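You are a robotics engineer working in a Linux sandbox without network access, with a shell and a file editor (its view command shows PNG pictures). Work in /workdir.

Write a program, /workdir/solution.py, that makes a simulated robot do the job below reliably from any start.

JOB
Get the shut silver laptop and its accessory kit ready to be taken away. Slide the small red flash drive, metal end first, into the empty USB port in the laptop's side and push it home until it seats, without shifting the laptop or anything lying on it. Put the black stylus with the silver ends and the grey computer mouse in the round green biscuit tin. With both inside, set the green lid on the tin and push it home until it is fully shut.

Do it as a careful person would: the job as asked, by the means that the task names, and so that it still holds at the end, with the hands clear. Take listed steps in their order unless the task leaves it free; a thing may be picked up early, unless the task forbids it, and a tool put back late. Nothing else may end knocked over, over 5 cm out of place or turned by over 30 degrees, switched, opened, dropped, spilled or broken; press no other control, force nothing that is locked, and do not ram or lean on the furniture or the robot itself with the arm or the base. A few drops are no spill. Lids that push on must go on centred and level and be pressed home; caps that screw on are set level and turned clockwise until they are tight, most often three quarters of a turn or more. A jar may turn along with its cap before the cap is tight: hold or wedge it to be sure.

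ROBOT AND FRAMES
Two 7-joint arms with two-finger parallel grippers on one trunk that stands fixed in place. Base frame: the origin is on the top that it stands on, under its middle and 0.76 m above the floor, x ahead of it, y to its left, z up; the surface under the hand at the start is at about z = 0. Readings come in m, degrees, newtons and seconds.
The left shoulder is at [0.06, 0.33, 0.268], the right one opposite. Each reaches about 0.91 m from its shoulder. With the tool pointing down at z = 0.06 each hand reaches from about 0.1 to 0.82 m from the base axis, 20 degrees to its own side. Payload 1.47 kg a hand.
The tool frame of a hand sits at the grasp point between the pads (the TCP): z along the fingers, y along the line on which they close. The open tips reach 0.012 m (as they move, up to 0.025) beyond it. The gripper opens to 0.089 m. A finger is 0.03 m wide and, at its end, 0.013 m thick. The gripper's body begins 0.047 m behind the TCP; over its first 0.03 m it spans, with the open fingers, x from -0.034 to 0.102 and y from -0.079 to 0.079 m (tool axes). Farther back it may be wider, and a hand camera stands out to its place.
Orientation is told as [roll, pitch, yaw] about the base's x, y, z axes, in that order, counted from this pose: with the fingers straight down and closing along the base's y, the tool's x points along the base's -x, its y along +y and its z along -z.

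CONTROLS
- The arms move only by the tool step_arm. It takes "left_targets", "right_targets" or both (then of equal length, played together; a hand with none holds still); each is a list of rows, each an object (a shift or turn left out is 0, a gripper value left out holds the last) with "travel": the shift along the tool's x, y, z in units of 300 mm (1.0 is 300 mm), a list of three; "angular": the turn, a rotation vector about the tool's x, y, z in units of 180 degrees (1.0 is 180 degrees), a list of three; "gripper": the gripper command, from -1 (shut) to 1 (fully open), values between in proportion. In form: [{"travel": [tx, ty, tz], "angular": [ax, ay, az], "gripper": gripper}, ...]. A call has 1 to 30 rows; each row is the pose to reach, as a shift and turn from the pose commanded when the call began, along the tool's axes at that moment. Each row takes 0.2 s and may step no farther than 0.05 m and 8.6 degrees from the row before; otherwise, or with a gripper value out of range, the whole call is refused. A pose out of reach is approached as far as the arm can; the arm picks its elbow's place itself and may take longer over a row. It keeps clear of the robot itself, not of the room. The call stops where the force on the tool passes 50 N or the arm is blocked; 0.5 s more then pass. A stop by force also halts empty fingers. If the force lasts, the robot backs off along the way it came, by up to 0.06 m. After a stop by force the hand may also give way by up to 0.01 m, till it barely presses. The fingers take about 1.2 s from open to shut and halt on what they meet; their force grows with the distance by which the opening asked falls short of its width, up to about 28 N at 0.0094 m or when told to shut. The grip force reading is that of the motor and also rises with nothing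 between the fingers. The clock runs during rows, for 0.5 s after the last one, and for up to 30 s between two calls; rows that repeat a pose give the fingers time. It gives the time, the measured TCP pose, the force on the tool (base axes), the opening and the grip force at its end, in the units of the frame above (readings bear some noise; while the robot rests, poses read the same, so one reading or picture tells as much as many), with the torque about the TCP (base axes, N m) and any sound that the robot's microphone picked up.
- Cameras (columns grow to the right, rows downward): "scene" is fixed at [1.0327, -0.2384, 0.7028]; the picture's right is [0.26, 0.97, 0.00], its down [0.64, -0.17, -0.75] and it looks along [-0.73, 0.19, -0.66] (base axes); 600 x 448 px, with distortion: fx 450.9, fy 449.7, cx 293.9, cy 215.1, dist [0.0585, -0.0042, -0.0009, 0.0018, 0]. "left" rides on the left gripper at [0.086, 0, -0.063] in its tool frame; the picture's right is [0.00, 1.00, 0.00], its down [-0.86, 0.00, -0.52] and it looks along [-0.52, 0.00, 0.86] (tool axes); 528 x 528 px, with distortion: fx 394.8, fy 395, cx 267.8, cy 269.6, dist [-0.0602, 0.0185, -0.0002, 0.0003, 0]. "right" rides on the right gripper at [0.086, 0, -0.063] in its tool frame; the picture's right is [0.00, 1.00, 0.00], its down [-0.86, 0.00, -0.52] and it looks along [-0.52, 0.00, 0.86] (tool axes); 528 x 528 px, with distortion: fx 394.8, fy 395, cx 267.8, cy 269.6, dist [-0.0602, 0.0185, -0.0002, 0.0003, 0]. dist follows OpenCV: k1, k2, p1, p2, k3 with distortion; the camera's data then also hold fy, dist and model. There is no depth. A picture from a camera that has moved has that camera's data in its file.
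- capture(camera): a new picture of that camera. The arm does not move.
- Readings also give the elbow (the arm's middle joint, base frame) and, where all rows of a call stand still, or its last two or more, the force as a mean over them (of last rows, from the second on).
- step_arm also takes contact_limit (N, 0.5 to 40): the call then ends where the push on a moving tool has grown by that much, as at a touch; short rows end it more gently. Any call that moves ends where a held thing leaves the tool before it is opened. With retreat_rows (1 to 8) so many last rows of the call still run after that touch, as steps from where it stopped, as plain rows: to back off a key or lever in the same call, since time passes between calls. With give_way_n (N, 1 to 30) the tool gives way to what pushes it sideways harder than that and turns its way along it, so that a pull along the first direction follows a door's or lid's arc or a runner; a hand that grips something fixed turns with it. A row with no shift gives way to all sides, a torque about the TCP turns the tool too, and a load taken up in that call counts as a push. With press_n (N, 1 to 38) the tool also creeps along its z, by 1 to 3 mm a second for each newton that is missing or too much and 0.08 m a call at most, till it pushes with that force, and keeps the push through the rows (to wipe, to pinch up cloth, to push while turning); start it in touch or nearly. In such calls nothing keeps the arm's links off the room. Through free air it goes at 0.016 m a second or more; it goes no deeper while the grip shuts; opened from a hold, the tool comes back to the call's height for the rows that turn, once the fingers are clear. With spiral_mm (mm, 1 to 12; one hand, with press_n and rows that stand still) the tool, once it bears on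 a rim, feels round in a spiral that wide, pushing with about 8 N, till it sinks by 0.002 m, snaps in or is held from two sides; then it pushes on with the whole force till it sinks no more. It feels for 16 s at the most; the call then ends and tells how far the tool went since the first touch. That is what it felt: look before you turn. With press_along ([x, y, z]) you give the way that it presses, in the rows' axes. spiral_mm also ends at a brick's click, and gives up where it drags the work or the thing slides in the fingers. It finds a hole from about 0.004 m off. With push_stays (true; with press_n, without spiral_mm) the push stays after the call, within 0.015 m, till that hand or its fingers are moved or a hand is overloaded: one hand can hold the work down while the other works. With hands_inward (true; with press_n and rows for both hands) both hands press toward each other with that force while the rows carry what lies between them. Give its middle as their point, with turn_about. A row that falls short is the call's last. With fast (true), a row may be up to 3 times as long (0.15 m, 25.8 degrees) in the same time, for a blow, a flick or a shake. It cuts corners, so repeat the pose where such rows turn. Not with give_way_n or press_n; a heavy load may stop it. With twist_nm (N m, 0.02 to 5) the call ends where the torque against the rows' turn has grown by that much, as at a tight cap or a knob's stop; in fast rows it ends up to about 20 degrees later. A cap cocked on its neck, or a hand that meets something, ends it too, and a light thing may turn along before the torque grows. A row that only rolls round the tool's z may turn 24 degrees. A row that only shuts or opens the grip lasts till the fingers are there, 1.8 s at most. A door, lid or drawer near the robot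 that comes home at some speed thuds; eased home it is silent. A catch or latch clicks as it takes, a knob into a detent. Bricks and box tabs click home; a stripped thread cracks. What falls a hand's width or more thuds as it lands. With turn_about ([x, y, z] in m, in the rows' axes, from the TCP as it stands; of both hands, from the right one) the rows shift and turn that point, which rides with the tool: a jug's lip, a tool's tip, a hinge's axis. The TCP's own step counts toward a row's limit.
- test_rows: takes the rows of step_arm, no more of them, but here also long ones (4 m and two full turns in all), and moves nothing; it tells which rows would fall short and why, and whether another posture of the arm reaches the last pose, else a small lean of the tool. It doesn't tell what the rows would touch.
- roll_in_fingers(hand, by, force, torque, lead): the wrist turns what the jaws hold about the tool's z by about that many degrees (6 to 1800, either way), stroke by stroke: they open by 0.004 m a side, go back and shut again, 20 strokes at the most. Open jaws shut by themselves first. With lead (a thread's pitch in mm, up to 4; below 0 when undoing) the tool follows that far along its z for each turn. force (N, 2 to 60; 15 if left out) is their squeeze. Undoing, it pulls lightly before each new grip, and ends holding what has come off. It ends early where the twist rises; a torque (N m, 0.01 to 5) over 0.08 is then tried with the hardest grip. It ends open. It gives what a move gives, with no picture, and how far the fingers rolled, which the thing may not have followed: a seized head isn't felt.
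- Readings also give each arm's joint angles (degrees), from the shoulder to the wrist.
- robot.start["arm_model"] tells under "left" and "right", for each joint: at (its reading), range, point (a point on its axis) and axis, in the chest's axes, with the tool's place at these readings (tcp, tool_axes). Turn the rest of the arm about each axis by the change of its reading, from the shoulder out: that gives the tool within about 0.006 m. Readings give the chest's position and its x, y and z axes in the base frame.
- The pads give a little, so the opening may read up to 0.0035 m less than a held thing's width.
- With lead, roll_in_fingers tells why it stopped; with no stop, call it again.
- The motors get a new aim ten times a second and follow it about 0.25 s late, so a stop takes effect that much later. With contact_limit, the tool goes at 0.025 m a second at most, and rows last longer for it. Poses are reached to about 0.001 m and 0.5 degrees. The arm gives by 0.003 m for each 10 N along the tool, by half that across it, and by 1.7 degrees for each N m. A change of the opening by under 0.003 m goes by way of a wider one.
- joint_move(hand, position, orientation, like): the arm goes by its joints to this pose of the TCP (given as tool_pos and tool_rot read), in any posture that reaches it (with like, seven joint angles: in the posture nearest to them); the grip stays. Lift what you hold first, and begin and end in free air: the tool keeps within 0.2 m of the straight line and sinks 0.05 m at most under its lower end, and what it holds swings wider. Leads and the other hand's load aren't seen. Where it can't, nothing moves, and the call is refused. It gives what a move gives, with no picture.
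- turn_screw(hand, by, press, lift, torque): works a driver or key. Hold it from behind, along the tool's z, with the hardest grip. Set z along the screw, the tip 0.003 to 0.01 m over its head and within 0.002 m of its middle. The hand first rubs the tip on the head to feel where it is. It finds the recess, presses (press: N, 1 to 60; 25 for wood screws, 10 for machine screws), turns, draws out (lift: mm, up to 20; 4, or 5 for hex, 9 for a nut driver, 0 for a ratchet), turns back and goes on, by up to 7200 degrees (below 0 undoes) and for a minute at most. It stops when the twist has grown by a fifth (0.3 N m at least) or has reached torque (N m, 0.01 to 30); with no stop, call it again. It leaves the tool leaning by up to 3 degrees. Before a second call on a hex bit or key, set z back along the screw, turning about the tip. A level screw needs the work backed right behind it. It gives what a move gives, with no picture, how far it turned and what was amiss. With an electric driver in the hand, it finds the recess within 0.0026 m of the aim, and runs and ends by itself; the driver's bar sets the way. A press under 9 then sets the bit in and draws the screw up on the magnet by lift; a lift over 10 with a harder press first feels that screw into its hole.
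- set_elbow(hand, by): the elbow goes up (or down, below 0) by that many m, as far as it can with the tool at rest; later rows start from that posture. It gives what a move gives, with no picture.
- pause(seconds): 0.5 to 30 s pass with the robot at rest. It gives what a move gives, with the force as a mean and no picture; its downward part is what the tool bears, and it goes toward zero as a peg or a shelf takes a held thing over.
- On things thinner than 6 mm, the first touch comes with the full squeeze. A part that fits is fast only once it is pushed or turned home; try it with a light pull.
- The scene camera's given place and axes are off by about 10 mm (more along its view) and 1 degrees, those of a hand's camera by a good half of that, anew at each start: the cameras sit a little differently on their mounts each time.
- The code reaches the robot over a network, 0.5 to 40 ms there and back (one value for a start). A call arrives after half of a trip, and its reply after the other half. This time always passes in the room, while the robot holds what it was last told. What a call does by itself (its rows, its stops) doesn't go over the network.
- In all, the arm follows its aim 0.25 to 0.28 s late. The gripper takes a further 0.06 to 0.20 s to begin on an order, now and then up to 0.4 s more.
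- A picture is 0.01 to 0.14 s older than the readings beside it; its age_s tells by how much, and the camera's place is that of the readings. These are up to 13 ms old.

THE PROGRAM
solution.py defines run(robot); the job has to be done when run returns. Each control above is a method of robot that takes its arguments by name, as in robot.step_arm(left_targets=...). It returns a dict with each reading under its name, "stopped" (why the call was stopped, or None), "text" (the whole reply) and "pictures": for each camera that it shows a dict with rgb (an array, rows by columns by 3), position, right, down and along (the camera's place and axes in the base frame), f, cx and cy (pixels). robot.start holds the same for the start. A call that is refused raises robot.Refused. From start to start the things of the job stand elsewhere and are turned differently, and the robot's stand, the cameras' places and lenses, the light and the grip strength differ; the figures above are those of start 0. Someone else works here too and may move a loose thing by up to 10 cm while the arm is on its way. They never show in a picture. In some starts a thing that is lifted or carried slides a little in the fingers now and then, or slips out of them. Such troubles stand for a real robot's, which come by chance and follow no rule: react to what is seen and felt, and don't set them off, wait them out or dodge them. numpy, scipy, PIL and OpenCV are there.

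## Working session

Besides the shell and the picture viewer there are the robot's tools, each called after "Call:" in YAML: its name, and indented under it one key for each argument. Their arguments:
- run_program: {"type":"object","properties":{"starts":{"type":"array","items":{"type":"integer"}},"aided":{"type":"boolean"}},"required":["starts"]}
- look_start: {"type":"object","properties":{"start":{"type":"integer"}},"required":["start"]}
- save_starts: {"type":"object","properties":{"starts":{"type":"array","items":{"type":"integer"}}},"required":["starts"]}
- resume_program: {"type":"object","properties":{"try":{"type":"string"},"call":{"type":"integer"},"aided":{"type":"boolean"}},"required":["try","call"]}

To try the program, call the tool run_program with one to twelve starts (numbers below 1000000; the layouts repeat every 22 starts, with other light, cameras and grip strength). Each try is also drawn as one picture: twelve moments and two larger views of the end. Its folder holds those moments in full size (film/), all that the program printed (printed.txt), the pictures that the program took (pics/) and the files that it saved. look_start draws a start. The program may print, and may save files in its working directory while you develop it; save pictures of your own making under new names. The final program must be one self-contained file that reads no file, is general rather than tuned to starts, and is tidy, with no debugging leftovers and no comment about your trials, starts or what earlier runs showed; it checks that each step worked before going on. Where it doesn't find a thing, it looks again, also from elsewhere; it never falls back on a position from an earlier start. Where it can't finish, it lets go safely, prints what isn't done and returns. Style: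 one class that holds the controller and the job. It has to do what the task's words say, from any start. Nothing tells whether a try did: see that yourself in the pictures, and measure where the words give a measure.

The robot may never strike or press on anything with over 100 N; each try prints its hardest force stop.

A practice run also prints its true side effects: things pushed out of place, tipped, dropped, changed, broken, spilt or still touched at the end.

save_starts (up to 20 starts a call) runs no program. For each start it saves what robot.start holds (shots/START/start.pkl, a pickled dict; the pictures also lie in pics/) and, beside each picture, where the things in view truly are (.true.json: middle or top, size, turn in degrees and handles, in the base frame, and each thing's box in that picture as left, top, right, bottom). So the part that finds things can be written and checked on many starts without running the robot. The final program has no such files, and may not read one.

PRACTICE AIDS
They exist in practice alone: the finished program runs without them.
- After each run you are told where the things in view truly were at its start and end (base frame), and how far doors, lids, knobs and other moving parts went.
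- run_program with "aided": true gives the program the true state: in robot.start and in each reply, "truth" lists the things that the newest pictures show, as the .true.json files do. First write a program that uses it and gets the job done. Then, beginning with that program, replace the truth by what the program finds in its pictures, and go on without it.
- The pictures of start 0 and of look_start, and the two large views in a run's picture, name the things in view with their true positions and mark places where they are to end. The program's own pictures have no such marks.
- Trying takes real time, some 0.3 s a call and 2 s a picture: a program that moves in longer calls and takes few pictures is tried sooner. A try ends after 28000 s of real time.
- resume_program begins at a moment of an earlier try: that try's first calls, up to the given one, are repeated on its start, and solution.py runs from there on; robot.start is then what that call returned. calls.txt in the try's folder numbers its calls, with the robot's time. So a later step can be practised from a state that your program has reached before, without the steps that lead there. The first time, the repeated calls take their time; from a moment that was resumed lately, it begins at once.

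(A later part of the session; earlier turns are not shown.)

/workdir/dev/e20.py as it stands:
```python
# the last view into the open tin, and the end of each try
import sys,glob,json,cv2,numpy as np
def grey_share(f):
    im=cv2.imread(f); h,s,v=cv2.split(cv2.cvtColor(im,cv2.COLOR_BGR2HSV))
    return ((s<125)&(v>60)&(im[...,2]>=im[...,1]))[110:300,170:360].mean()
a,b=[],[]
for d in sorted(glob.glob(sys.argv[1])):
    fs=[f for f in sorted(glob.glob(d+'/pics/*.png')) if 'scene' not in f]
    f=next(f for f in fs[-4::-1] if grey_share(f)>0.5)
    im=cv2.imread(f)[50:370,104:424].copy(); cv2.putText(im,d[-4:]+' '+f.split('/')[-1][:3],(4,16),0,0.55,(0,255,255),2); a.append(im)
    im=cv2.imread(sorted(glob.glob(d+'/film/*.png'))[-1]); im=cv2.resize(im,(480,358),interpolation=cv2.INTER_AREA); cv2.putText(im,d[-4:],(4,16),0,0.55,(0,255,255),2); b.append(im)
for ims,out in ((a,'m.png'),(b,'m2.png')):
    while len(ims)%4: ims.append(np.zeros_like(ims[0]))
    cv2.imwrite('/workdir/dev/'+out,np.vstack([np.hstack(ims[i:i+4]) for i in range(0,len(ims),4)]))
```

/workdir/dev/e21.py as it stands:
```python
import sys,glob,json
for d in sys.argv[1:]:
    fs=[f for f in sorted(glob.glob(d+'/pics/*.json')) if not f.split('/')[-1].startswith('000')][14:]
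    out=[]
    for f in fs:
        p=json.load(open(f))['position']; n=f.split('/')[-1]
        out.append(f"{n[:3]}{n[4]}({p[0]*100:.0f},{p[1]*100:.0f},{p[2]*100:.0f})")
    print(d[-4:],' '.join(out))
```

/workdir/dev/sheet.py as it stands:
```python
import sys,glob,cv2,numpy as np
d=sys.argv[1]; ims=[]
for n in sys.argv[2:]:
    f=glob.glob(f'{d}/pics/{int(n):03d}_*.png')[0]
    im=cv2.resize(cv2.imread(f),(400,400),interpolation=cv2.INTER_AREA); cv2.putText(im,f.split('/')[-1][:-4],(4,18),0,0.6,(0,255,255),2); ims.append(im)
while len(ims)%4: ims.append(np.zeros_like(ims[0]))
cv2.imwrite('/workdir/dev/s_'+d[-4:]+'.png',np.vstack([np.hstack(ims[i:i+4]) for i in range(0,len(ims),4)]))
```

Call:
run_program:
  starts: [1145,1146,1147,1148,1149,1150,1151,1152,1153,1154,1155]

```text
start 1145: the program ran to its end; ended at 340 s after 215 calls; force stops 0; side effects: none; picture: runs/056_start1145/film.png
truly, at the start (base frame, m): stylus middle [0.42, -0.522, 0.005], turned -180.0 degrees; tin top [0.191, -0.124, 0.004], turned -168.0 degrees; computer mouse middle [0.165, -0.528, 0.019], turned -109.0 degrees; biscuit tin middle [0.191, -0.124, 0.043], turned -168.0 degrees; kitchen scale tare button middle [0.503, -0.065, 0.06], slid to -0.0 (shut 0.0, open 0.002); kitchen scale middle [0.589, -0.01, 0.053], turned -90.0 degrees; laptop lid middle [0.548, -0.05, 0.014], turned to -0.0 degrees (shut 0.0, open 105.0); notebook middle [0.59, -0.01, 0.037], turned 0.0 degrees; laptop middle [0.55, -0.05, 0.007], turned -85.0 degrees; notebook middle [0.59, -0.01, 0.025], turned 0.0 degrees; mug middle [0.48, -0.61, 0.053], turned 115.0 degrees; memory card middle [0.342, -0.515, 0.001], turned -20.0 degrees; pencil middle [0.669, -0.544, 0.089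], turned -9.0 degrees; stylus stand middle [0.575, -0.51, 0.025], turned -90.0 degrees; flash drive middle [0.486, -0.32, 0.004], turned -90.0 degrees; memory card middle [0.625, -0.202, 0.009], turned 5.0 degrees
truly, at the end (base frame, m): biscuit tin middle [0.192, -0.123, 0.043], turned -168.0 degrees; memory card middle [0.625, -0.202, 0.009], turned 5.0 degrees; flash drive middle [0.654, -0.218, 0.009], turned 5.0 degrees; kitchen scale tare button middle [0.503, -0.065, 0.06], slid to -0.0 (shut 0.0, open 0.002); kitchen scale middle [0.589, -0.01, 0.053], turned -90.0 degrees; laptop lid middle [0.548, -0.05, 0.014], turned to -0.0 degrees (shut 0.0, open 105.0); notebook middle [0.59, -0.01, 0.037], turned 0.0 degrees; folded glasses middle [0.228, 0.67, 0.021], turned -86.0 degrees; laptop middle [0.55, -0.05, 0.007], turned -85.0 degrees; notebook middle [0.59, -0.01, 0.025], turned 0.0 degrees; glasses case middle [0.28, 0.85, 0.02], turned -80.0 degrees; stylus stand middle [0.575, -0.51, 0.025], turned -90.0 degrees; power bank middle [0.315, 0.57, 0.012], turned -90.0 degrees
truly, parts that move: kitchen scale tare button slides from 0 (shut) to 2 (open) mm: -0 at the start, -0 to -0 on the way, -0 at the end; laptop lid turns from 0 (shut) to 105 (open) degrees: -0 at the start, -0 to -0 on the way, -0 at the end
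The drive is plugged in, and the tin is shut with the stylus and the mouse inside.

start 1146: the program ran to its end; ended at 292 s after 181 calls; force stops 0; side effects: none; picture: runs/056_start1146/film.png
truly, at the start (base frame, m): stylus middle [0.438, -0.164, 0.005], turned 97.0 degrees; tin top [0.281, 0.082, 0.004], turned -87.0 degrees; computer mouse middle [0.087, -0.175, 0.019], turned 151.0 degrees; biscuit tin middle [0.281, 0.082, 0.043], turned -87.0 degrees; kitchen scale tare button middle [0.503, 0.235, 0.06], slid to -0.0 (shut 0.0, open 0.002); kitchen scale middle [0.589, 0.29, 0.053], turned -90.0 degrees; laptop lid middle [0.548, 0.25, 0.014], turned to -0.0 degrees (shut 0.0, open 105.0); notebook middle [0.59, 0.29, 0.037], turned 0.0 degrees; laptop middle [0.55, 0.25, 0.007], turned -85.0 degrees; notebook middle [0.59, 0.29, 0.025], turned 0.0 degrees; lid middle [0.28, 0.41, 0.017], turned -90.0 degrees; flash drive middle [0.486, -0.02, 0.004], turned -90.0 degrees; memory card middle [0.625, 0.098, 0.009], turned 5.0 degrees; memory card middle [0.342, -0.215, 0.001], turned -20.0 degrees; mug middle [0.48, -0.31, 0.053], turned 115.0 degrees; stylus stand middle [0.575, -0.21, 0.025], turned -90.0 degrees
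truly, at the end (base frame, m): biscuit tin middle [0.282, 0.081, 0.043], turned -87.0 degrees; memory card middle [0.625, 0.098, 0.009], turned 5.0 degrees; flash drive middle [0.654, 0.082, 0.009], turned 5.0 degrees; kitchen scale tare button middle [0.503, 0.235, 0.06], slid to -0.0 (shut 0.0, open 0.002); kitchen scale middle [0.589, 0.29, 0.053], turned -90.0 degrees; notebook middle [0.59, 0.29, 0.037], turned 0.0 degrees; laptop lid middle [0.548, 0.25, 0.014], turned to -0.0 degrees (shut 0.0, open 105.0); laptop middle [0.55, 0.25, 0.007], turned -85.0 degrees; notebook middle [0.59, 0.29, 0.025], turned 0.0 degrees; lid middle [0.282, 0.081, 0.088], turned -90.0 degrees; pencil middle [0.669, -0.244, 0.089], turned -9.0 degrees; marker pen middle [0.697, -0.233, 0.072], turned 37.0 degrees; stylus stand middle [0.575, -0.21, 0.025], turned -90.0 degrees; pen pot middle [0.7, -0.249, 0.049], turned -70.0 degrees
truly, parts that move: kitchen scale tare button slides from 0 (shut) to 2 (open) mm: -0 at the start, -0 to -0 on the way, -0 at the end; laptop lid turns from 0 (shut) to 105 (open) degrees: -0 at the start, -0 to -0 on the way, -0 at the end; kitchen timer dial turns from 0 (shut) to 355 (open) degrees: 0 at the start, 0 to 0 on the way, 0 at the end
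The drive is plugged in, and the tin is shut with the stylus and the mouse inside.

start 1147: the program ran to its end; ended at 304 s after 211 calls; force stops 0; side effects: none; picture: runs/056_start1147/film.png
truly, at the start (base frame, m): stylus middle [0.544, 0.03, 0.005], turned 7.0 degrees; tin top [0.238, -0.015, 0.004], turned -93.0 degrees; computer mouse middle [0.154, -0.195, 0.019], turned 127.0 degrees; biscuit tin middle [0.238, -0.015, 0.043], turned -93.0 degrees; kitchen scale tare button middle [0.503, 0.235, 0.06], slid to -0.0 (shut 0.0, open 0.002); memory card middle [0.342, -0.215, 0.001], turned -20.0 degrees; mug middle [0.48, -0.31, 0.053], turned 115.0 degrees; flash drive middle [0.486, -0.02, 0.004], turned -90.0 degrees; lid middle [0.28, 0.41, 0.017], turned -90.0 degrees; kitchen scale middle [0.589, 0.29, 0.053], turned -90.0 degrees; stylus stand middle [0.575, -0.21, 0.025], turned -90.0 degrees; laptop lid middle [0.548, 0.25, 0.014], turned to -0.0 degrees (shut 0.0, open 105.0); pencil middle [0.669, -0.244, 0.089], turned -9.0 degrees; stylus middle [0.262, -0.31, 0.005], turned -82.0 degrees; notebook middle [0.59, 0.29, 0.037], turned 0.0 degrees; coaster middle [0.487, -0.326, 0.003], turned -90.0 degrees
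truly, at the end (base frame, m): biscuit tin middle [0.237, -0.017, 0.043], turned -93.0 degrees; memory card middle [0.625, 0.098, 0.009], turned 5.0 degrees; flash drive middle [0.654, 0.082, 0.009], turned 5.0 degrees; kitchen scale tare button middle [0.503, 0.235, 0.06], slid to -0.0 (shut 0.0, open 0.002); kitchen scale middle [0.589, 0.29, 0.053], turned -90.0 degrees; notebook middle [0.59, 0.29, 0.037], turned 0.0 degrees; laptop lid middle [0.548, 0.25, 0.014], turned to -0.0 degrees (shut 0.0, open 105.0); laptop middle [0.55, 0.25, 0.007], turned -85.0 degrees; notebook middle [0.59, 0.29, 0.025], turned 0.0 degrees; pencil middle [0.669, -0.244, 0.089], turned -9.0 degrees; marker pen middle [0.697, -0.233, 0.072], turned 37.0 degrees; stylus stand middle [0.575, -0.21, 0.025], turned -90.0 degrees; pen middle [0.683, -0.272, 0.075], turned 49.0 degrees; pen pot middle [0.7, -0.25, 0.049], turned -70.0 degrees; lid middle [0.237, -0.017, 0.088], turned -90.0 degrees
truly, parts that move: kitchen scale tare button slides from 0 (shut) to 2 (open) mm: -0 at the start, -0 to -0 on the way, -0 at the end; laptop lid turns from 0 (shut) to 105 (open) degrees: -0 at the start, -0 to -0 on the way, -0 at the end; kitchen timer dial turns from 0 (shut) to 355 (open) degrees: 0 at the start, 0 to 0 on the way, 0 at the end
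The drive is plugged in, and the tin is shut with the stylus and the mouse inside.

start 1148: the program ran to its end; ended at 375 s after 243 calls; force stops 0; side effects: none; picture: runs/056_start1148/film.png
truly, at the start (base frame, m): stylus middle [0.343, 0.005, 0.005], turned -88.0 degrees; tin top [0.208, -0.008, 0.004], turned 83.0 degrees; computer mouse middle [0.455, -0.281, 0.019], turned -98.0 degrees; biscuit tin middle [0.208, -0.008, 0.043], turned 83.0 degrees; kitchen scale tare button middle [0.503, 0.135, 0.06], slid to -0.0 (shut 0.0, open 0.002); kitchen scale middle [0.589, 0.19, 0.053], turned -90.0 degrees; lid middle [0.28, 0.31, 0.017], turned -90.0 degrees; laptop lid middle [0.548, 0.15, 0.014], turned to -0.0 degrees (shut 0.0, open 105.0); notebook middle [0.59, 0.19, 0.037], turned 0.0 degrees; flash drive middle [0.486, -0.12, 0.004], turned -90.0 degrees; laptop middle [0.55, 0.15, 0.007], turned -85.0 degrees; notebook middle [0.59, 0.19, 0.025], turned 0.0 degrees; memory card middle [0.342, -0.315, 0.001], turned -20.0 degrees; mug middle [0.48, -0.41, 0.053], turned 115.0 degrees; stylus stand middle [0.575, -0.31, 0.025], turned -90.0 degrees; stylus middle [0.262, -0.41, 0.005], turned -82.0 degrees
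truly, at the end (base frame, m): biscuit tin middle [0.204, 0.06, 0.043], turned 83.0 degrees; flash drive middle [0.654, -0.018, 0.009], turned 5.0 degrees; memory card middle [0.625, -0.002, 0.009], turned 5.0 degrees; kitchen scale tare button middle [0.503, 0.135, 0.06], slid to -0.0 (shut 0.0, open 0.002); kitchen scale middle [0.589, 0.19, 0.053], turned -90.0 degrees; folded glasses middle [0.228, 0.87, 0.021], turned -86.0 degrees; laptop lid middle [0.548, 0.15, 0.014], turned to -0.0 degrees (shut 0.0, open 105.0); notebook middle [0.59, 0.19, 0.037], turned 0.0 degrees; laptop middle [0.55, 0.15, 0.007], turned -85.0 degrees; notebook middle [0.59, 0.19, 0.025], turned 0.0 degrees; power bank middle [0.315, 0.77, 0.012], turned -90.0 degrees; stylus stand middle [0.575, -0.31, 0.025], turned -90.0 degrees; pen pot middle [0.7, -0.349, 0.049], turned -70.0 degrees; charging cord middle [0.373, 0.634, 0.002]
truly, parts that move: kitchen scale tare button slides from 0 (shut) to 2 (open) mm: -0 at the start, -0 to -0 on the way, -0 at the end; laptop lid turns from 0 (shut) to 105 (open) degrees: -0 at the start, -0 to -0 on the way, -0 at the end; kitchen timer dial turns from 0 (shut) to 355 (open) degrees: 0 at the start, 0 to 0 on the way, 0 at the end
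The drive is plugged in, and the tin is shut with the stylus and the mouse inside.

start 1149: the program ran to its end; ended at 304 s after 186 calls; force stops 0; side effects: none; picture: runs/056_start1149/film.png
truly, at the start (base frame, m): stylus middle [0.162, -0.213, 0.005], turned -109.0 degrees; tin top [0.298, 0.012, 0.004], turned 174.0 degrees; computer mouse middle [0.373, -0.189, 0.019], turned -67.0 degrees; biscuit tin middle [0.298, 0.012, 0.043], turned 174.0 degrees; kitchen scale tare button middle [0.503, 0.135, 0.06], slid to -0.0 (shut 0.0, open 0.002); flash drive middle [0.486, -0.12, 0.004], turned -90.0 degrees; kitchen scale middle [0.589, 0.19, 0.053], turned -90.0 degrees; lid middle [0.28, 0.31, 0.017], turned -90.0 degrees; laptop lid middle [0.548, 0.15, 0.014], turned to -0.0 degrees (shut 0.0, open 105.0); memory card middle [0.342, -0.315, 0.001], turned -20.0 degrees; notebook middle [0.59, 0.19, 0.037], turned 0.0 degrees; laptop middle [0.55, 0.15, 0.007], turned -85.0 degrees; notebook middle [0.59, 0.19, 0.025], turned 0.0 degrees; mug middle [0.48, -0.41, 0.053], turned 115.0 degrees; stylus stand middle [0.575, -0.31, 0.025], turned -90.0 degrees
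truly, at the end (base frame, m): biscuit tin middle [0.298, 0.012, 0.043], turned 174.0 degrees; flash drive middle [0.653, -0.018, 0.009], turned 5.0 degrees; memory card middle [0.625, -0.002, 0.009], turned 5.0 degrees; kitchen scale tare button middle [0.503, 0.135, 0.06], slid to -0.0 (shut 0.0, open 0.002); kitchen scale middle [0.589, 0.19, 0.053], turned -90.0 degrees; laptop lid middle [0.548, 0.15, 0.014], turned to -0.0 degrees (shut 0.0, open 105.0); notebook middle [0.59, 0.19, 0.037], turned 0.0 degrees; laptop middle [0.55, 0.15, 0.007], turned -85.0 degrees; notebook middle [0.59, 0.19, 0.025], turned 0.0 degrees; lid middle [0.298, 0.012, 0.088], turned -90.0 degrees; stylus stand middle [0.575, -0.31, 0.025], turned -90.0 degrees; pen pot middle [0.7, -0.349, 0.049], turned -70.0 degrees
truly, parts that move: kitchen scale tare button slides from 0 (shut) to 2 (open) mm: -0 at the start, -0 to -0 on the way, -0 at the end; laptop lid turns from 0 (shut) to 105 (open) degrees: -0 at the start, -0 to -0 on the way, -0 at the end; kitchen timer dial turns from 0 (shut) to 355 (open) degrees: 0 at the start, 0 to 0 on the way, 0 at the end
The drive is plugged in, and the tin is shut with the stylus and the mouse inside.

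start 1150: the program ran to its end; ended at 311 s after 192 calls; force stops 0; side effects: none; picture: runs/056_start1150/film.png
truly, at the start (base frame, m): stylus middle [0.576, -0.01, 0.005], turned -29.0 degrees; tin top [0.278, 0.163, 0.004], turned -90.0 degrees; computer mouse middle [0.169, -0.222, 0.019], turned -21.0 degrees; biscuit tin middle [0.278, 0.163, 0.043], turned -90.0 degrees; kitchen scale tare button middle [0.503, 0.335, 0.06], slid to -0.0 (shut 0.0, open 0.002); pencil middle [0.669, -0.144, 0.089], turned -9.0 degrees; flash drive middle [0.486, 0.08, 0.004], turned -90.0 degrees; stylus stand middle [0.575, -0.11, 0.025], turned -90.0 degrees; kitchen scale middle [0.589, 0.39, 0.053], turned -90.0 degrees; mug middle [0.48, -0.21, 0.053], turned 115.0 degrees; memory card middle [0.342, -0.115, 0.001], turned -20.0 degrees; notebook middle [0.59, 0.39, 0.037], turned 0.0 degrees; laptop lid middle [0.548, 0.35, 0.014], turned to -0.0 degrees (shut 0.0, open 105.0); pen middle [0.683, -0.172, 0.075], turned 49.0 degrees; marker pen middle [0.697, -0.133, 0.072], turned 37.0 degrees; lid middle [0.28, 0.51, 0.017], turned -90.0 degrees
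truly, at the end (base frame, m): biscuit tin middle [0.278, 0.162, 0.043], turned -90.0 degrees; memory card middle [0.625, 0.198, 0.009], turned 5.0 degrees; flash drive middle [0.654, 0.182, 0.009], turned 5.0 degrees; kitchen scale tare button middle [0.503, 0.335, 0.06], slid to -0.0 (shut 0.0, open 0.002); kitchen scale middle [0.589, 0.39, 0.053], turned -90.0 degrees; notebook middle [0.59, 0.39, 0.037], turned 0.0 degrees; laptop lid middle [0.548, 0.35, 0.014], turned to -0.0 degrees (shut 0.0, open 105.0); laptop middle [0.55, 0.35, 0.007], turned -85.0 degrees; notebook middle [0.59, 0.39, 0.025], turned 0.0 degrees; pencil middle [0.669, -0.144, 0.089], turned -9.0 degrees; lid middle [0.277, 0.162, 0.087], turned -90.0 degrees; pen middle [0.719, -0.128, 0.075], turned -132.0 degrees; marker pen middle [0.697, -0.133, 0.072], turned 37.0 degrees; stylus stand middle [0.575, -0.11, 0.025], turned -90.0 degrees; pencil middle [0.732, -0.155, 0.089], turned 170.0 degrees; pen middle [0.683, -0.172, 0.075], turned 49.0 degrees
truly, parts that move: kitchen scale tare button slides from 0 (shut) to 2 (open) mm: -0 at the start, -0 to -0 on the way, -0 at the end; laptop lid turns from 0 (shut) to 105 (open) degrees: -0 at the start, -0 to -0 on the way, -0 at the end; kitchen timer dial turns from 0 (shut) to 355 (open) degrees: 0 at the start, 0 to 0 on the way, 0 at the end
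The drive is plugged in, and the tin is shut with the stylus and the mouse inside.

start 1151: the program ran to its end; ended at 346 s after 218 calls; force stops 0; side effects: none; picture: runs/056_start1151/film.png
truly, at the start (base frame, m): stylus middle [0.523, -0.151, 0.005], turned -39.0 degrees; tin top [0.24, 0.078, 0.004], turned 101.0 degrees; computer mouse middle [0.032, -0.205, 0.019], turned 70.0 degrees; biscuit tin middle [0.24, 0.078, 0.043], turned 101.0 degrees; kitchen scale tare button middle [0.453, 0.185, 0.06], slid to -0.0 (shut 0.0, open 0.002); kitchen scale middle [0.539, 0.24, 0.053], turned -90.0 degrees; notebook middle [0.54, 0.24, 0.037], turned 0.0 degrees; laptop lid middle [0.498, 0.2, 0.014], turned to -0.0 degrees (shut 0.0, open 105.0); notebook middle [0.54, 0.24, 0.025], turned 0.0 degrees; laptop middle [0.5, 0.2, 0.007], turned -85.0 degrees; memory card middle [0.575, 0.048, 0.009], turned 5.0 degrees; lid middle [0.23, 0.36, 0.017], turned -90.0 degrees; flash drive middle [0.436, -0.07, 0.004], turned -90.0 degrees; memory card middle [0.292, -0.265, 0.001], turned -20.0 degrees; mug middle [0.43, -0.36, 0.053], turned 115.0 degrees; pencil middle [0.619, -0.294, 0.089], turned -9.0 degrees
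truly, at the end (base frame, m): biscuit tin middle [0.241, 0.079, 0.043], turned 101.0 degrees; memory card middle [0.575, 0.048, 0.009], turned 5.0 degrees; flash drive middle [0.604, 0.032, 0.009], turned 5.0 degrees; kitchen scale tare button middle [0.453, 0.185, 0.06], slid to -0.0 (shut 0.0, open 0.002); kitchen scale middle [0.539, 0.24, 0.053], turned -90.0 degrees; notebook middle [0.54, 0.24, 0.037], turned 0.0 degrees; laptop lid middle [0.498, 0.2, 0.014], turned to -0.0 degrees (shut 0.0, open 105.0); laptop middle [0.5, 0.2, 0.007], turned -85.0 degrees; notebook middle [0.54, 0.24, 0.025], turned 0.0 degrees; lid middle [0.241, 0.079, 0.088], turned -90.0 degrees; pencil middle [0.619, -0.294, 0.089], turned -9.0 degrees; pen middle [0.669, -0.278, 0.075], turned -132.0 degrees; marker pen middle [0.647, -0.283, 0.072], turned 37.0 degrees; stylus stand middle [0.525, -0.26, 0.025], turned -90.0 degrees; pencil middle [0.682, -0.305, 0.089], turned 170.0 degrees; pen middle [0.633, -0.322, 0.075], turned 49.0 degrees
truly, parts that move: kitchen scale tare button slides from 0 (shut) to 2 (open) mm: -0 at the start, -0 to -0 on the way, -0 at the end; laptop lid turns from 0 (shut) to 105 (open) degrees: -0 at the start, -0 to -0 on the way, -0 at the end; kitchen timer dial turns from 0 (shut) to 355 (open) degrees: 0 at the start, 0 to 0 on the way, 0 at the end
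The drive is plugged in, and the tin is shut with the stylus and the mouse inside.

start 1152: the program ran to its end; ended at 310 s after 195 calls; force stops 0; side effects: none; picture: runs/056_start1152/film.png
truly, at the start (base frame, m): stylus middle [0.64, -0.207, 0.005], turned 19.0 degrees; computer mouse middle [0.198, -0.255, 0.019], turned -29.0 degrees; biscuit tin middle [0.212, 0.019, 0.043], turned 166.0 degrees; kitchen scale tare button middle [0.503, 0.085, 0.06], slid to -0.0 (shut 0.0, open 0.002); kitchen scale middle [0.589, 0.14, 0.053], turned -90.0 degrees; notebook middle [0.59, 0.14, 0.037], turned 0.0 degrees; laptop lid middle [0.548, 0.1, 0.014], turned to -0.0 degrees (shut 0.0, open 105.0); notebook middle [0.59, 0.14, 0.025], turned 0.0 degrees; laptop middle [0.55, 0.1, 0.007], turned -85.0 degrees; lid middle [0.28, 0.26, 0.017], turned -90.0 degrees; flash drive middle [0.486, -0.17, 0.004], turned -90.0 degrees; mug middle [0.48, -0.46, 0.053], turned 115.0 degrees; memory card middle [0.342, -0.365, 0.001], turned -20.0 degrees; memory card middle [0.625, -0.052, 0.009], turned 5.0 degrees; pencil middle [0.669, -0.394, 0.089], turned -9.0 degrees; stylus stand middle [0.575, -0.36, 0.025], turned -90.0 degrees
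truly, at the end (base frame, m): biscuit tin middle [0.212, 0.016, 0.043], turned 166.0 degrees; memory card middle [0.625, -0.052, 0.009], turned 5.0 degrees; flash drive middle [0.653, -0.068, 0.009], turned 5.0 degrees; kitchen scale tare button middle [0.503, 0.085, 0.06], slid to -0.0 (shut 0.0, open 0.002); kitchen scale middle [0.589, 0.14, 0.053], turned -90.0 degrees; laptop lid middle [0.548, 0.1, 0.014], turned to -0.0 degrees (shut 0.0, open 105.0); notebook middle [0.59, 0.14, 0.037], turned 0.0 degrees; laptop middle [0.55, 0.1, 0.007], turned -85.0 degrees; notebook middle [0.59, 0.14, 0.025], turned 0.0 degrees; pencil middle [0.669, -0.394, 0.089], turned -9.0 degrees; pen middle [0.719, -0.378, 0.075], turned -132.0 degrees; marker pen middle [0.697, -0.383, 0.072], turned 37.0 degrees; stylus stand middle [0.575, -0.36, 0.025], turned -90.0 degrees; pencil middle [0.732, -0.405, 0.089], turned 170.0 degrees; pen middle [0.683, -0.422, 0.075], turned 49.0 degrees; pen pot middle [0.7, -0.4, 0.049], turned -70.0 degrees
truly, parts that move: kitchen scale tare button slides from 0 (shut) to 2 (open) mm: -0 at the start, -0 to -0 on the way, -0 at the end; laptop lid turns from 0 (shut) to 105 (open) degrees: -0 at the start, -0 to -0 on the way, -0 at the end; kitchen timer dial turns from 0 (shut) to 355 (open) degrees: 0 at the start, 0 to 0 on the way, 0 at the end
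The drive is plugged in, and the tin is shut with the stylus and the mouse inside.

start 1153: the program ran to its end; ended at 302 s after 186 calls; force stops 0; side effects: none; picture: runs/056_start1153/film.png
truly, at the start (base frame, m): stylus middle [0.576, -0.193, 0.005], turned -48.0 degrees; tin top [0.204, 0.061, 0.004], turned -114.0 degrees; computer mouse middle [0.073, -0.194, 0.019], turned 179.0 degrees; biscuit tin middle [0.204, 0.061, 0.043], turned -114.0 degrees; kitchen scale tare button middle [0.453, 0.135, 0.06], slid to -0.0 (shut 0.0, open 0.002); kitchen scale middle [0.539, 0.19, 0.053], turned -90.0 degrees; notebook middle [0.54, 0.19, 0.037], turned 0.0 degrees; laptop lid middle [0.498, 0.15, 0.014], turned to -0.0 degrees (shut 0.0, open 105.0); notebook middle [0.54, 0.19, 0.025], turned 0.0 degrees; laptop middle [0.5, 0.15, 0.007], turned -85.0 degrees; flash drive middle [0.436, -0.12, 0.004], turned -90.0 degrees; mug middle [0.43, -0.41, 0.053], turned 115.0 degrees; stylus stand middle [0.525, -0.31, 0.025], turned -90.0 degrees; pencil middle [0.619, -0.344, 0.089], turned -9.0 degrees; memory card middle [0.292, -0.315, 0.001], turned -20.0 degrees; pen middle [0.633, -0.372, 0.075], turned 49.0 degrees
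truly, at the end (base frame, m): biscuit tin middle [0.205, 0.061, 0.043], turned -114.0 degrees; flash drive middle [0.604, -0.018, 0.009], turned 5.0 degrees; memory card middle [0.575, -0.002, 0.009], turned 5.0 degrees; kitchen scale tare button middle [0.453, 0.135, 0.06], slid to -0.0 (shut 0.0, open 0.002); folded glasses middle [0.178, 0.87, 0.021], turned -86.0 degrees; kitchen scale middle [0.539, 0.19, 0.053], turned -90.0 degrees; laptop lid middle [0.498, 0.15, 0.014], turned to -0.0 degrees (shut 0.0, open 105.0); notebook middle [0.54, 0.19, 0.037], turned 0.0 degrees; laptop middle [0.5, 0.15, 0.007], turned -85.0 degrees; power bank middle [0.265, 0.77, 0.012], turned -90.0 degrees; notebook middle [0.54, 0.19, 0.025], turned 0.0 degrees; pencil middle [0.619, -0.344, 0.089], turned -9.0 degrees; pen middle [0.669, -0.328, 0.075], turned -132.0 degrees; marker pen middle [0.647, -0.333, 0.072], turned 37.0 degrees; pencil middle [0.682, -0.355, 0.089], turned 170.0 degrees; stylus stand middle [0.525, -0.31, 0.025], turned -90.0 degrees
truly, parts that move: kitchen scale tare button slides from 0 (shut) to 2 (open) mm: -0 at the start, -0 to -0 on the way, -0 at the end; laptop lid turns from 0 (shut) to 105 (open) degrees: -0 at the start, -0 to -0 on the way, -0 at the end; kitchen timer dial turns from 0 (shut) to 355 (open) degrees: 0 at the start, 0 to 0 on the way, 0 at the end
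The drive is plugged in, and the tin is shut with the stylus and the mouse inside.

start 1154: the program ran to its end; ended at 315 s after 191 calls; force stops 0; side effects: none; picture: runs/056_start1154/film.png
truly, at the start (base frame, m): stylus middle [0.399, -0.213, 0.005], turned -11.0 degrees; tin top [0.18, -0.001, 0.004], turned -87.0 degrees; computer mouse middle [0.072, -0.189, 0.019], turned 112.0 degrees; biscuit tin middle [0.18, -0.001, 0.043], turned -87.0 degrees; kitchen scale tare button middle [0.503, 0.135, 0.06], slid to -0.0 (shut 0.0, open 0.002); kitchen scale middle [0.589, 0.19, 0.053], turned -90.0 degrees; laptop lid middle [0.548, 0.15, 0.014], turned to -0.0 degrees (shut 0.0, open 105.0); notebook middle [0.59, 0.19, 0.037], turned 0.0 degrees; laptop middle [0.55, 0.15, 0.007], turned -85.0 degrees; notebook middle [0.59, 0.19, 0.025], turned 0.0 degrees; memory card middle [0.625, -0.002, 0.009], turned 5.0 degrees; flash drive middle [0.486, -0.12, 0.004], turned -90.0 degrees; lid middle [0.28, 0.31, 0.017], turned -90.0 degrees; memory card middle [0.342, -0.315, 0.001], turned -20.0 degrees; mug middle [0.48, -0.41, 0.053], turned 115.0 degrees; stylus middle [0.262, -0.41, 0.005], turned -82.0 degrees
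truly, at the end (base frame, m): biscuit tin middle [0.18, 0.0, 0.043], turned -87.0 degrees; flash drive middle [0.654, -0.018, 0.009], turned 5.0 degrees; memory card middle [0.625, -0.002, 0.009], turned 5.0 degrees; kitchen scale tare button middle [0.503, 0.135, 0.06], slid to -0.0 (shut 0.0, open 0.002); kitchen scale middle [0.589, 0.19, 0.053], turned -90.0 degrees; folded glasses middle [0.228, 0.87, 0.021], turned -86.0 degrees; laptop lid middle [0.548, 0.15, 0.014], turned to -0.0 degrees (shut 0.0, open 105.0); notebook middle [0.59, 0.19, 0.037], turned 0.0 degrees; laptop middle [0.55, 0.15, 0.007], turned -85.0 degrees; notebook middle [0.59, 0.19, 0.025], turned 0.0 degrees; pencil middle [0.669, -0.344, 0.089], turned -9.0 degrees; power bank middle [0.315, 0.77, 0.012], turned -90.0 degrees; stylus stand middle [0.575, -0.31, 0.025], turned -90.0 degrees; pen pot middle [0.7, -0.35, 0.049], turned -70.0 degrees; charging cord middle [0.373, 0.634, 0.002]
truly, parts that move: kitchen scale tare button slides from 0 (shut) to 2 (open) mm: -0 at the start, -0 to -0 on the way, -0 at the end; laptop lid turns from 0 (shut) to 105 (open) degrees: -0 at the start, -0 to -0 on the way, -0 at the end; kitchen timer dial turns from 0 (shut) to 355 (open) degrees: 0 at the start, 0 to 0 on the way, 0 at the end
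The drive is plugged in, and the tin is shut with the stylus and the mouse inside.

start 1155: the program ran to its end; ended at 450 s after 291 calls; force stops 0; side effects: none; picture: runs/056_start1155/film.png
truly, at the start (base frame, m): stylus middle [0.472, -0.045, 0.005], turned -41.0 degrees; computer mouse middle [0.102, -0.176, 0.019], turned -108.0 degrees; biscuit tin middle [0.257, 0.177, 0.043], turned 174.0 degrees; kitchen scale tare button middle [0.503, 0.335, 0.06], slid to -0.0 (shut 0.0, open 0.002); kitchen scale middle [0.589, 0.39, 0.053], turned -90.0 degrees; lid middle [0.28, 0.51, 0.017], turned -90.0 degrees; notebook middle [0.59, 0.39, 0.037], turned 0.0 degrees; pencil middle [0.669, -0.144, 0.089], turned -9.0 degrees; laptop lid middle [0.548, 0.35, 0.014], turned to -0.0 degrees (shut 0.0, open 105.0); notebook middle [0.59, 0.39, 0.025], turned 0.0 degrees; laptop middle [0.55, 0.35, 0.007], turned -85.0 degrees; stylus stand middle [0.575, -0.11, 0.025], turned -90.0 degrees; pen middle [0.683, -0.172, 0.075], turned 49.0 degrees; flash drive middle [0.486, 0.08, 0.004], turned -90.0 degrees; mug middle [0.48, -0.21, 0.053], turned 115.0 degrees; marker pen middle [0.697, -0.133, 0.072], turned 37.0 degrees
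truly, at the end (base frame, m): biscuit tin middle [0.257, 0.178, 0.043], turned 174.0 degrees; memory card middle [0.623, 0.199, 0.009], turned 5.0 degrees; flash drive middle [0.652, 0.182, 0.009], turned 5.0 degrees; kitchen scale tare button middle [0.502, 0.336, 0.06], slid to -0.0 (shut 0.0, open 0.002); kitchen scale middle [0.588, 0.39, 0.053], turned -90.0 degrees; notebook middle [0.589, 0.39, 0.037], turned 0.0 degrees; laptop lid middle [0.547, 0.35, 0.014], turned to -0.0 degrees (shut 0.0, open 105.0); laptop middle [0.549, 0.351, 0.007], turned -85.0 degrees; notebook middle [0.589, 0.39, 0.025], turned 0.0 degrees; pencil middle [0.669, -0.144, 0.089], turned -9.0 degrees; pen middle [0.719, -0.128, 0.075], turned -132.0 degrees; marker pen middle [0.697, -0.133, 0.072], turned 37.0 degrees; lid middle [0.257, 0.178, 0.088], turned -92.0 degrees; stylus stand middle [0.575, -0.11, 0.025], turned -90.0 degrees; pen pot middle [0.7, -0.149, 0.049], turned -70.0 degrees
truly, parts that move: kitchen scale tare button slides from 0 (shut) to 2 (open) mm: -0 at the start, -0 to -0 on the way, -0 at the end; laptop lid turns from 0 (shut) to 105 (open) degrees: -0 at the start, -0 to -0 on the way, -0 at the end; kitchen timer dial turns from 0 (shut) to 355 (open) degrees: 0 at the start, 0 to 0 on the way, 0 at the end
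The drive is plugged in, and the tin is shut with the stylus and the mouse inside.
```

```bash
cd /workdir && python3 dev/e20.py 'runs/056_*'; for d in runs/056_*; do echo $d $(ls $d/pics/*.png | wc -l); done; python3 dev/e21.py runs/056_start1145 runs/056_start1147 runs/056_start1148 runs/056_start1151 runs/056_start1155
```

```text
runs/056_start1145 42
runs/056_start1146 37
runs/056_start1147 42
runs/056_start1148 55
runs/056_start1149 37
runs/056_start1150 37
runs/056_start1151 42
runs/056_start1152 37
runs/056_start1153 37
runs/056_start1154 37
runs/056_start1155 60
1145 061r(58,-36,14) 066r(48,-33,39) 074r(38,-32,21) 079r(38,-32,9) 083r(38,-32,9) 092r(67,-35,9) 102r(67,-27,39) 110r(67,-35,21) 115r(67,-35,9) 118r(67,-35,9) 124r(67,-35,9) 133r(42,-53,39) 141r(49,-52,22) 146r(48,-52,11) 153r(27,-12,24) 166l(19,-13,39) 173r(17,-53,39) 180r(10,-51,23) 185r(10,-50,11) 193r(27,-10,24) 205l(19,-13,39) 212r(28,11,39) 221l(36,7,21) 245l(19,-13,39) 250r(66,-23,39)
1147 060r(58,-7,14) 066l(48,-2,39) 075l(38,-2,21) 080l(38,-2,9) 084l(38,-2,9) 091l(66,-5,9) 099l(66,3,39) 107l(67,-5,21) 112l(67,-5,9) 115l(67,-5,9) 121l(67,-5,9) 131l(55,3,39) 138l(61,3,23) 143l(61,3,11) 150l(32,-3,24) 160l(24,-1,39) 166l(15,-19,39) 187l(25,-16,19) 192l(25,-16,7) 198l(31,-7,23) 208l(24,-1,39) 211l(28,41,39) 219l(35,45,21) 240l(24,-1,39) 244l(66,7,39)
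1148 061r(58,-16,15) 068l(48,-12,39) 078r(38,-12,21) 083r(38,-12,9) 087r(38,-12,9) 096r(67,-15,9) 106l(35,1,39) 114l(35,2,25) 124r(39,-32,38) 127r(42,-13,40) 131r(66,-13,43) 134r(50,-24,34) 137r(44,-15,33) 141r(66,-41,45) 144r(46,-52,41) 150l(39,32,38) 153l(42,13,40) 156l(66,13,43) 159l(49,24,34) 163l(44,16,33) 166l(66,41,45) 169l(46,52,41) 172l(21,-1,39) 176l(34,-0,39) 179l(34,0,39) 188r(34,4,23) 193r(34,4,11) 199r(19,11,25) 209r(20,6,39) 212r(46,-27,39) 220r(52,-29,22) 224r(52,-29,10) 231r(27,11,24) 241r(20,6,39) 246r(28,31,39) 256l(37,31,21) 277r(20,6,39) 280r(66,-2,39)
1151 060r(53,-11,14) 066l(43,-7,39) 075l(33,-7,21) 080l(33,-7,9) 084l(33,-7,9) 091l(62,-10,10) 100r(61,-1,39) 109l(61,-10,21) 114l(61,-10,9) 117l(61,-10,9) 123l(62,-10,9) 133r(53,-15,39) 140r(57,-19,22) 145r(57,-19,11) 152r(32,7,24) 162r(24,8,39) 170l(3,-21,39) 180r(6,-22,24) 185r(7,-22,12) 196r(29,15,25) 208r(24,8,39) 216l(23,35,39) 224l(33,36,19) 247r(24,8,39) 253l(61,2,39)
1155 061l(57,4,14) 067r(48,8,39) 077l(38,8,21) 082l(38,8,9) 086l(38,8,9) 093l(67,5,9) 105l(66,14,39) 113l(66,5,21) 118l(66,5,9) 121l(66,5,9) 126l(67,5,9) 135l(47,-5,39) 143l(52,-9,22) 148l(52,-9,11) 154l(25,10,24) 167r(26,18,39) 176l(11,-18,39) 186r(9,-17,25) 190r(8,-17,13) 196l(39,32,38) 199l(42,13,40) 202l(66,13,43) 205l(50,24,34) 209l(44,16,33) 212l(66,41,45) 215l(46,52,41) 219r(39,-32,38) 223r(42,-13,40) 226r(66,-13,43) 229r(49,-24,34) 232r(44,-16,33) 235r(66,-41,45) 238r(46,-52,41) 245r(26,18,39) 252l(9,-9,39) 262r(5,-9,25) 267r(5,-9,13) 273r(27,26,25) 286r(26,18,39) 291l(28,50,39) 299l(35,55,21) 321r(26,18,39) 328l(66,17,39)
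```

View /workdir/dev/m.png

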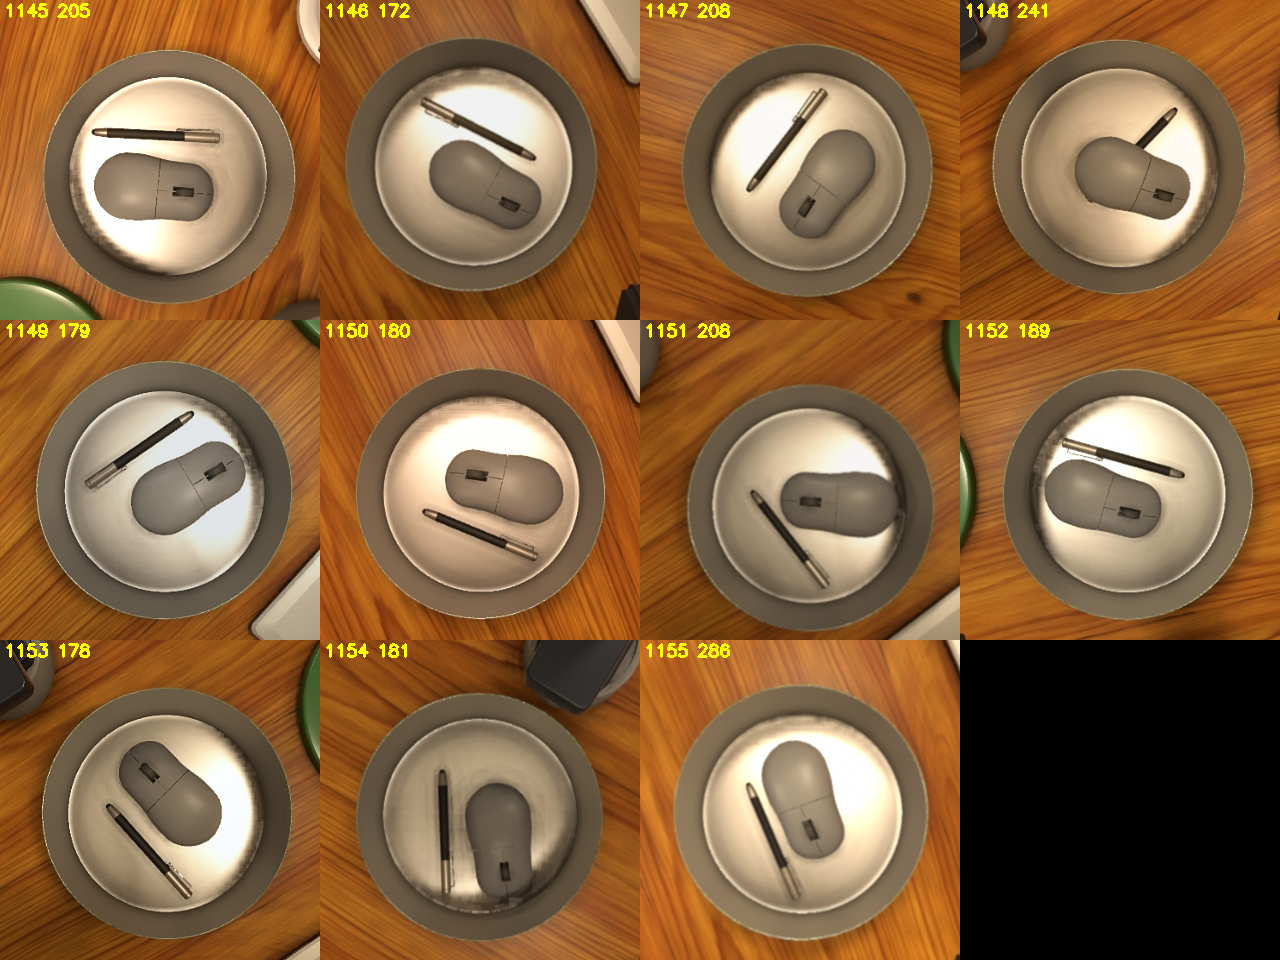

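View /workdir/dev/m2.png

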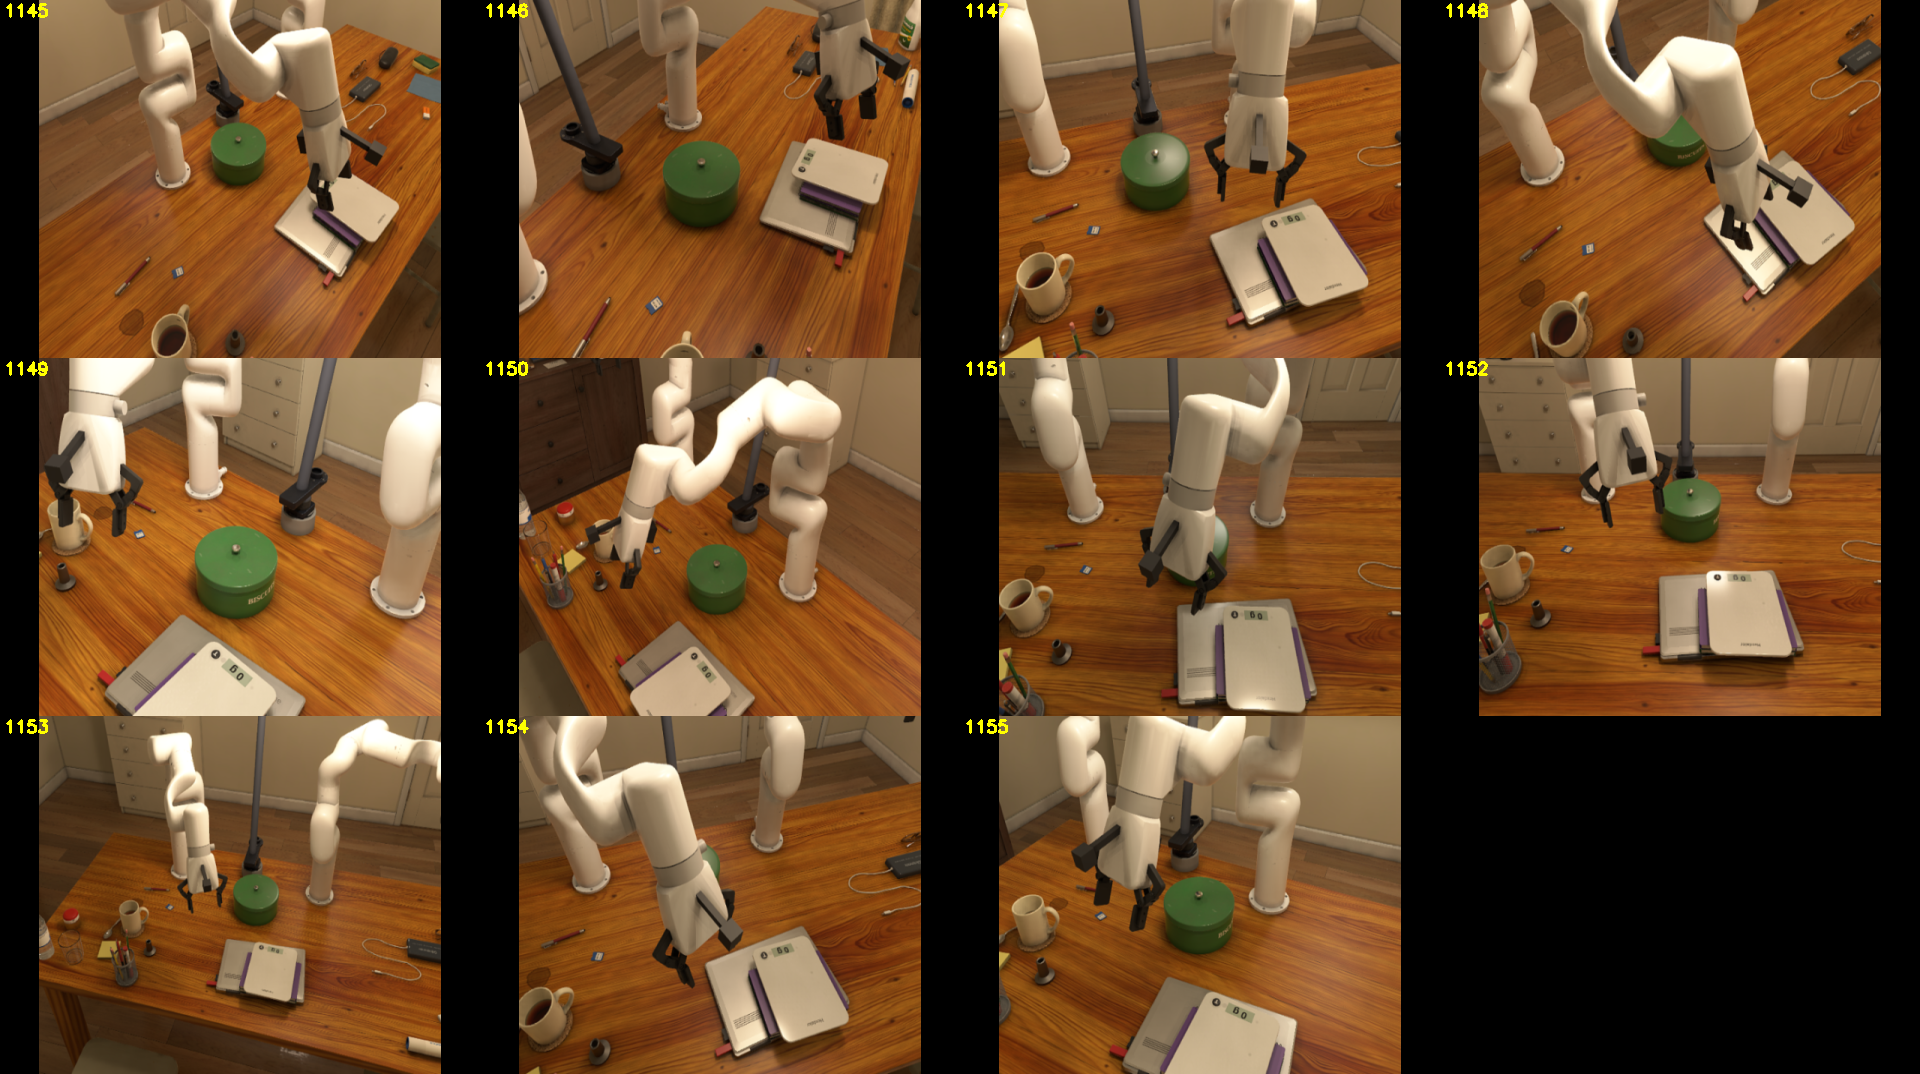

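```bash
cd /workdir && python3 dev/sheet.py runs/056_start1148 106 114 127 153 172 176 179 188 199 209 231 277; python3 dev/sheet.py runs/056_start1155 86 93 105 121 126 176 186 190 252 267 286 321; sed -n 88,115p runs/056_start1148/calls.txt | awk '{printf "%s:%s:%s  ", $1,$2,$4} END {print ""}'; sed -n 78,122p runs/056_start1155/calls.txt | awk '{printf "%s:%s:%s  ", $1,$2,$4} END {print ""}'
```

```text
88:147.9:test_rows  89:152.1:joint_move  90:152.1:test_rows  91:153.8:step_arm  92:154.8:pause  93:154.8:capture  94:159.0:step_arm  95:159.9:step_arm  96:161.9:step_arm  97:164.0:step_arm  98:167.4:joint_move  99:170.4:joint_move  100:171.4:pause  101:171.4:capture  102:173.7:joint_move  103:174.7:pause  104:174.7:capture  105:176.1:joint_move  106:177.1:pause  107:177.2:capture  108:179.4:joint_move  109:180.4:pause  110:180.4:capture  111:183.3:joint_move  112:184.3:pause  113:184.3:capture  114:186.0:joint_move  115:187.0:pause  
78:120.2:step_arm  79:137.5:step_arm  80:138.8:step_arm  81:139.8:step_arm  82:141.4:step_arm  83:143.8:step_arm  84:145.9:joint_move  85:147.8:step_arm  86:148.8:pause  87:148.8:capture  88:150.9:step_arm  89:150.9:test_rows  90:152.9:joint_move  91:153.0:test_rows  92:154.5:step_arm  93:155.5:pause  94:155.5:capture  95:160.7:step_arm  96:162.4:step_arm  97:163.4:pause  98:163.4:capture  99:165.3:step_arm  100:166.3:pause  101:166.3:capture  102:166.3:test_rows  103:167.2:step_arm  104:168.6:step_arm  105:169.6:pause  106:169.6:capture  107:171.1:step_arm  108:177.2:step_arm  109:178.7:step_arm  110:180.8:step_arm  111:182.7:joint_move  112:184.8:step_arm  113:185.8:pause  114:185.8:capture  115:188.3:step_arm  116:188.3:test_rows  117:189.7:joint_move  118:189.7:test_rows  119:191.2:step_arm  120:192.2:pause  121:192.2:capture  122:197.3:step_arm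  
```

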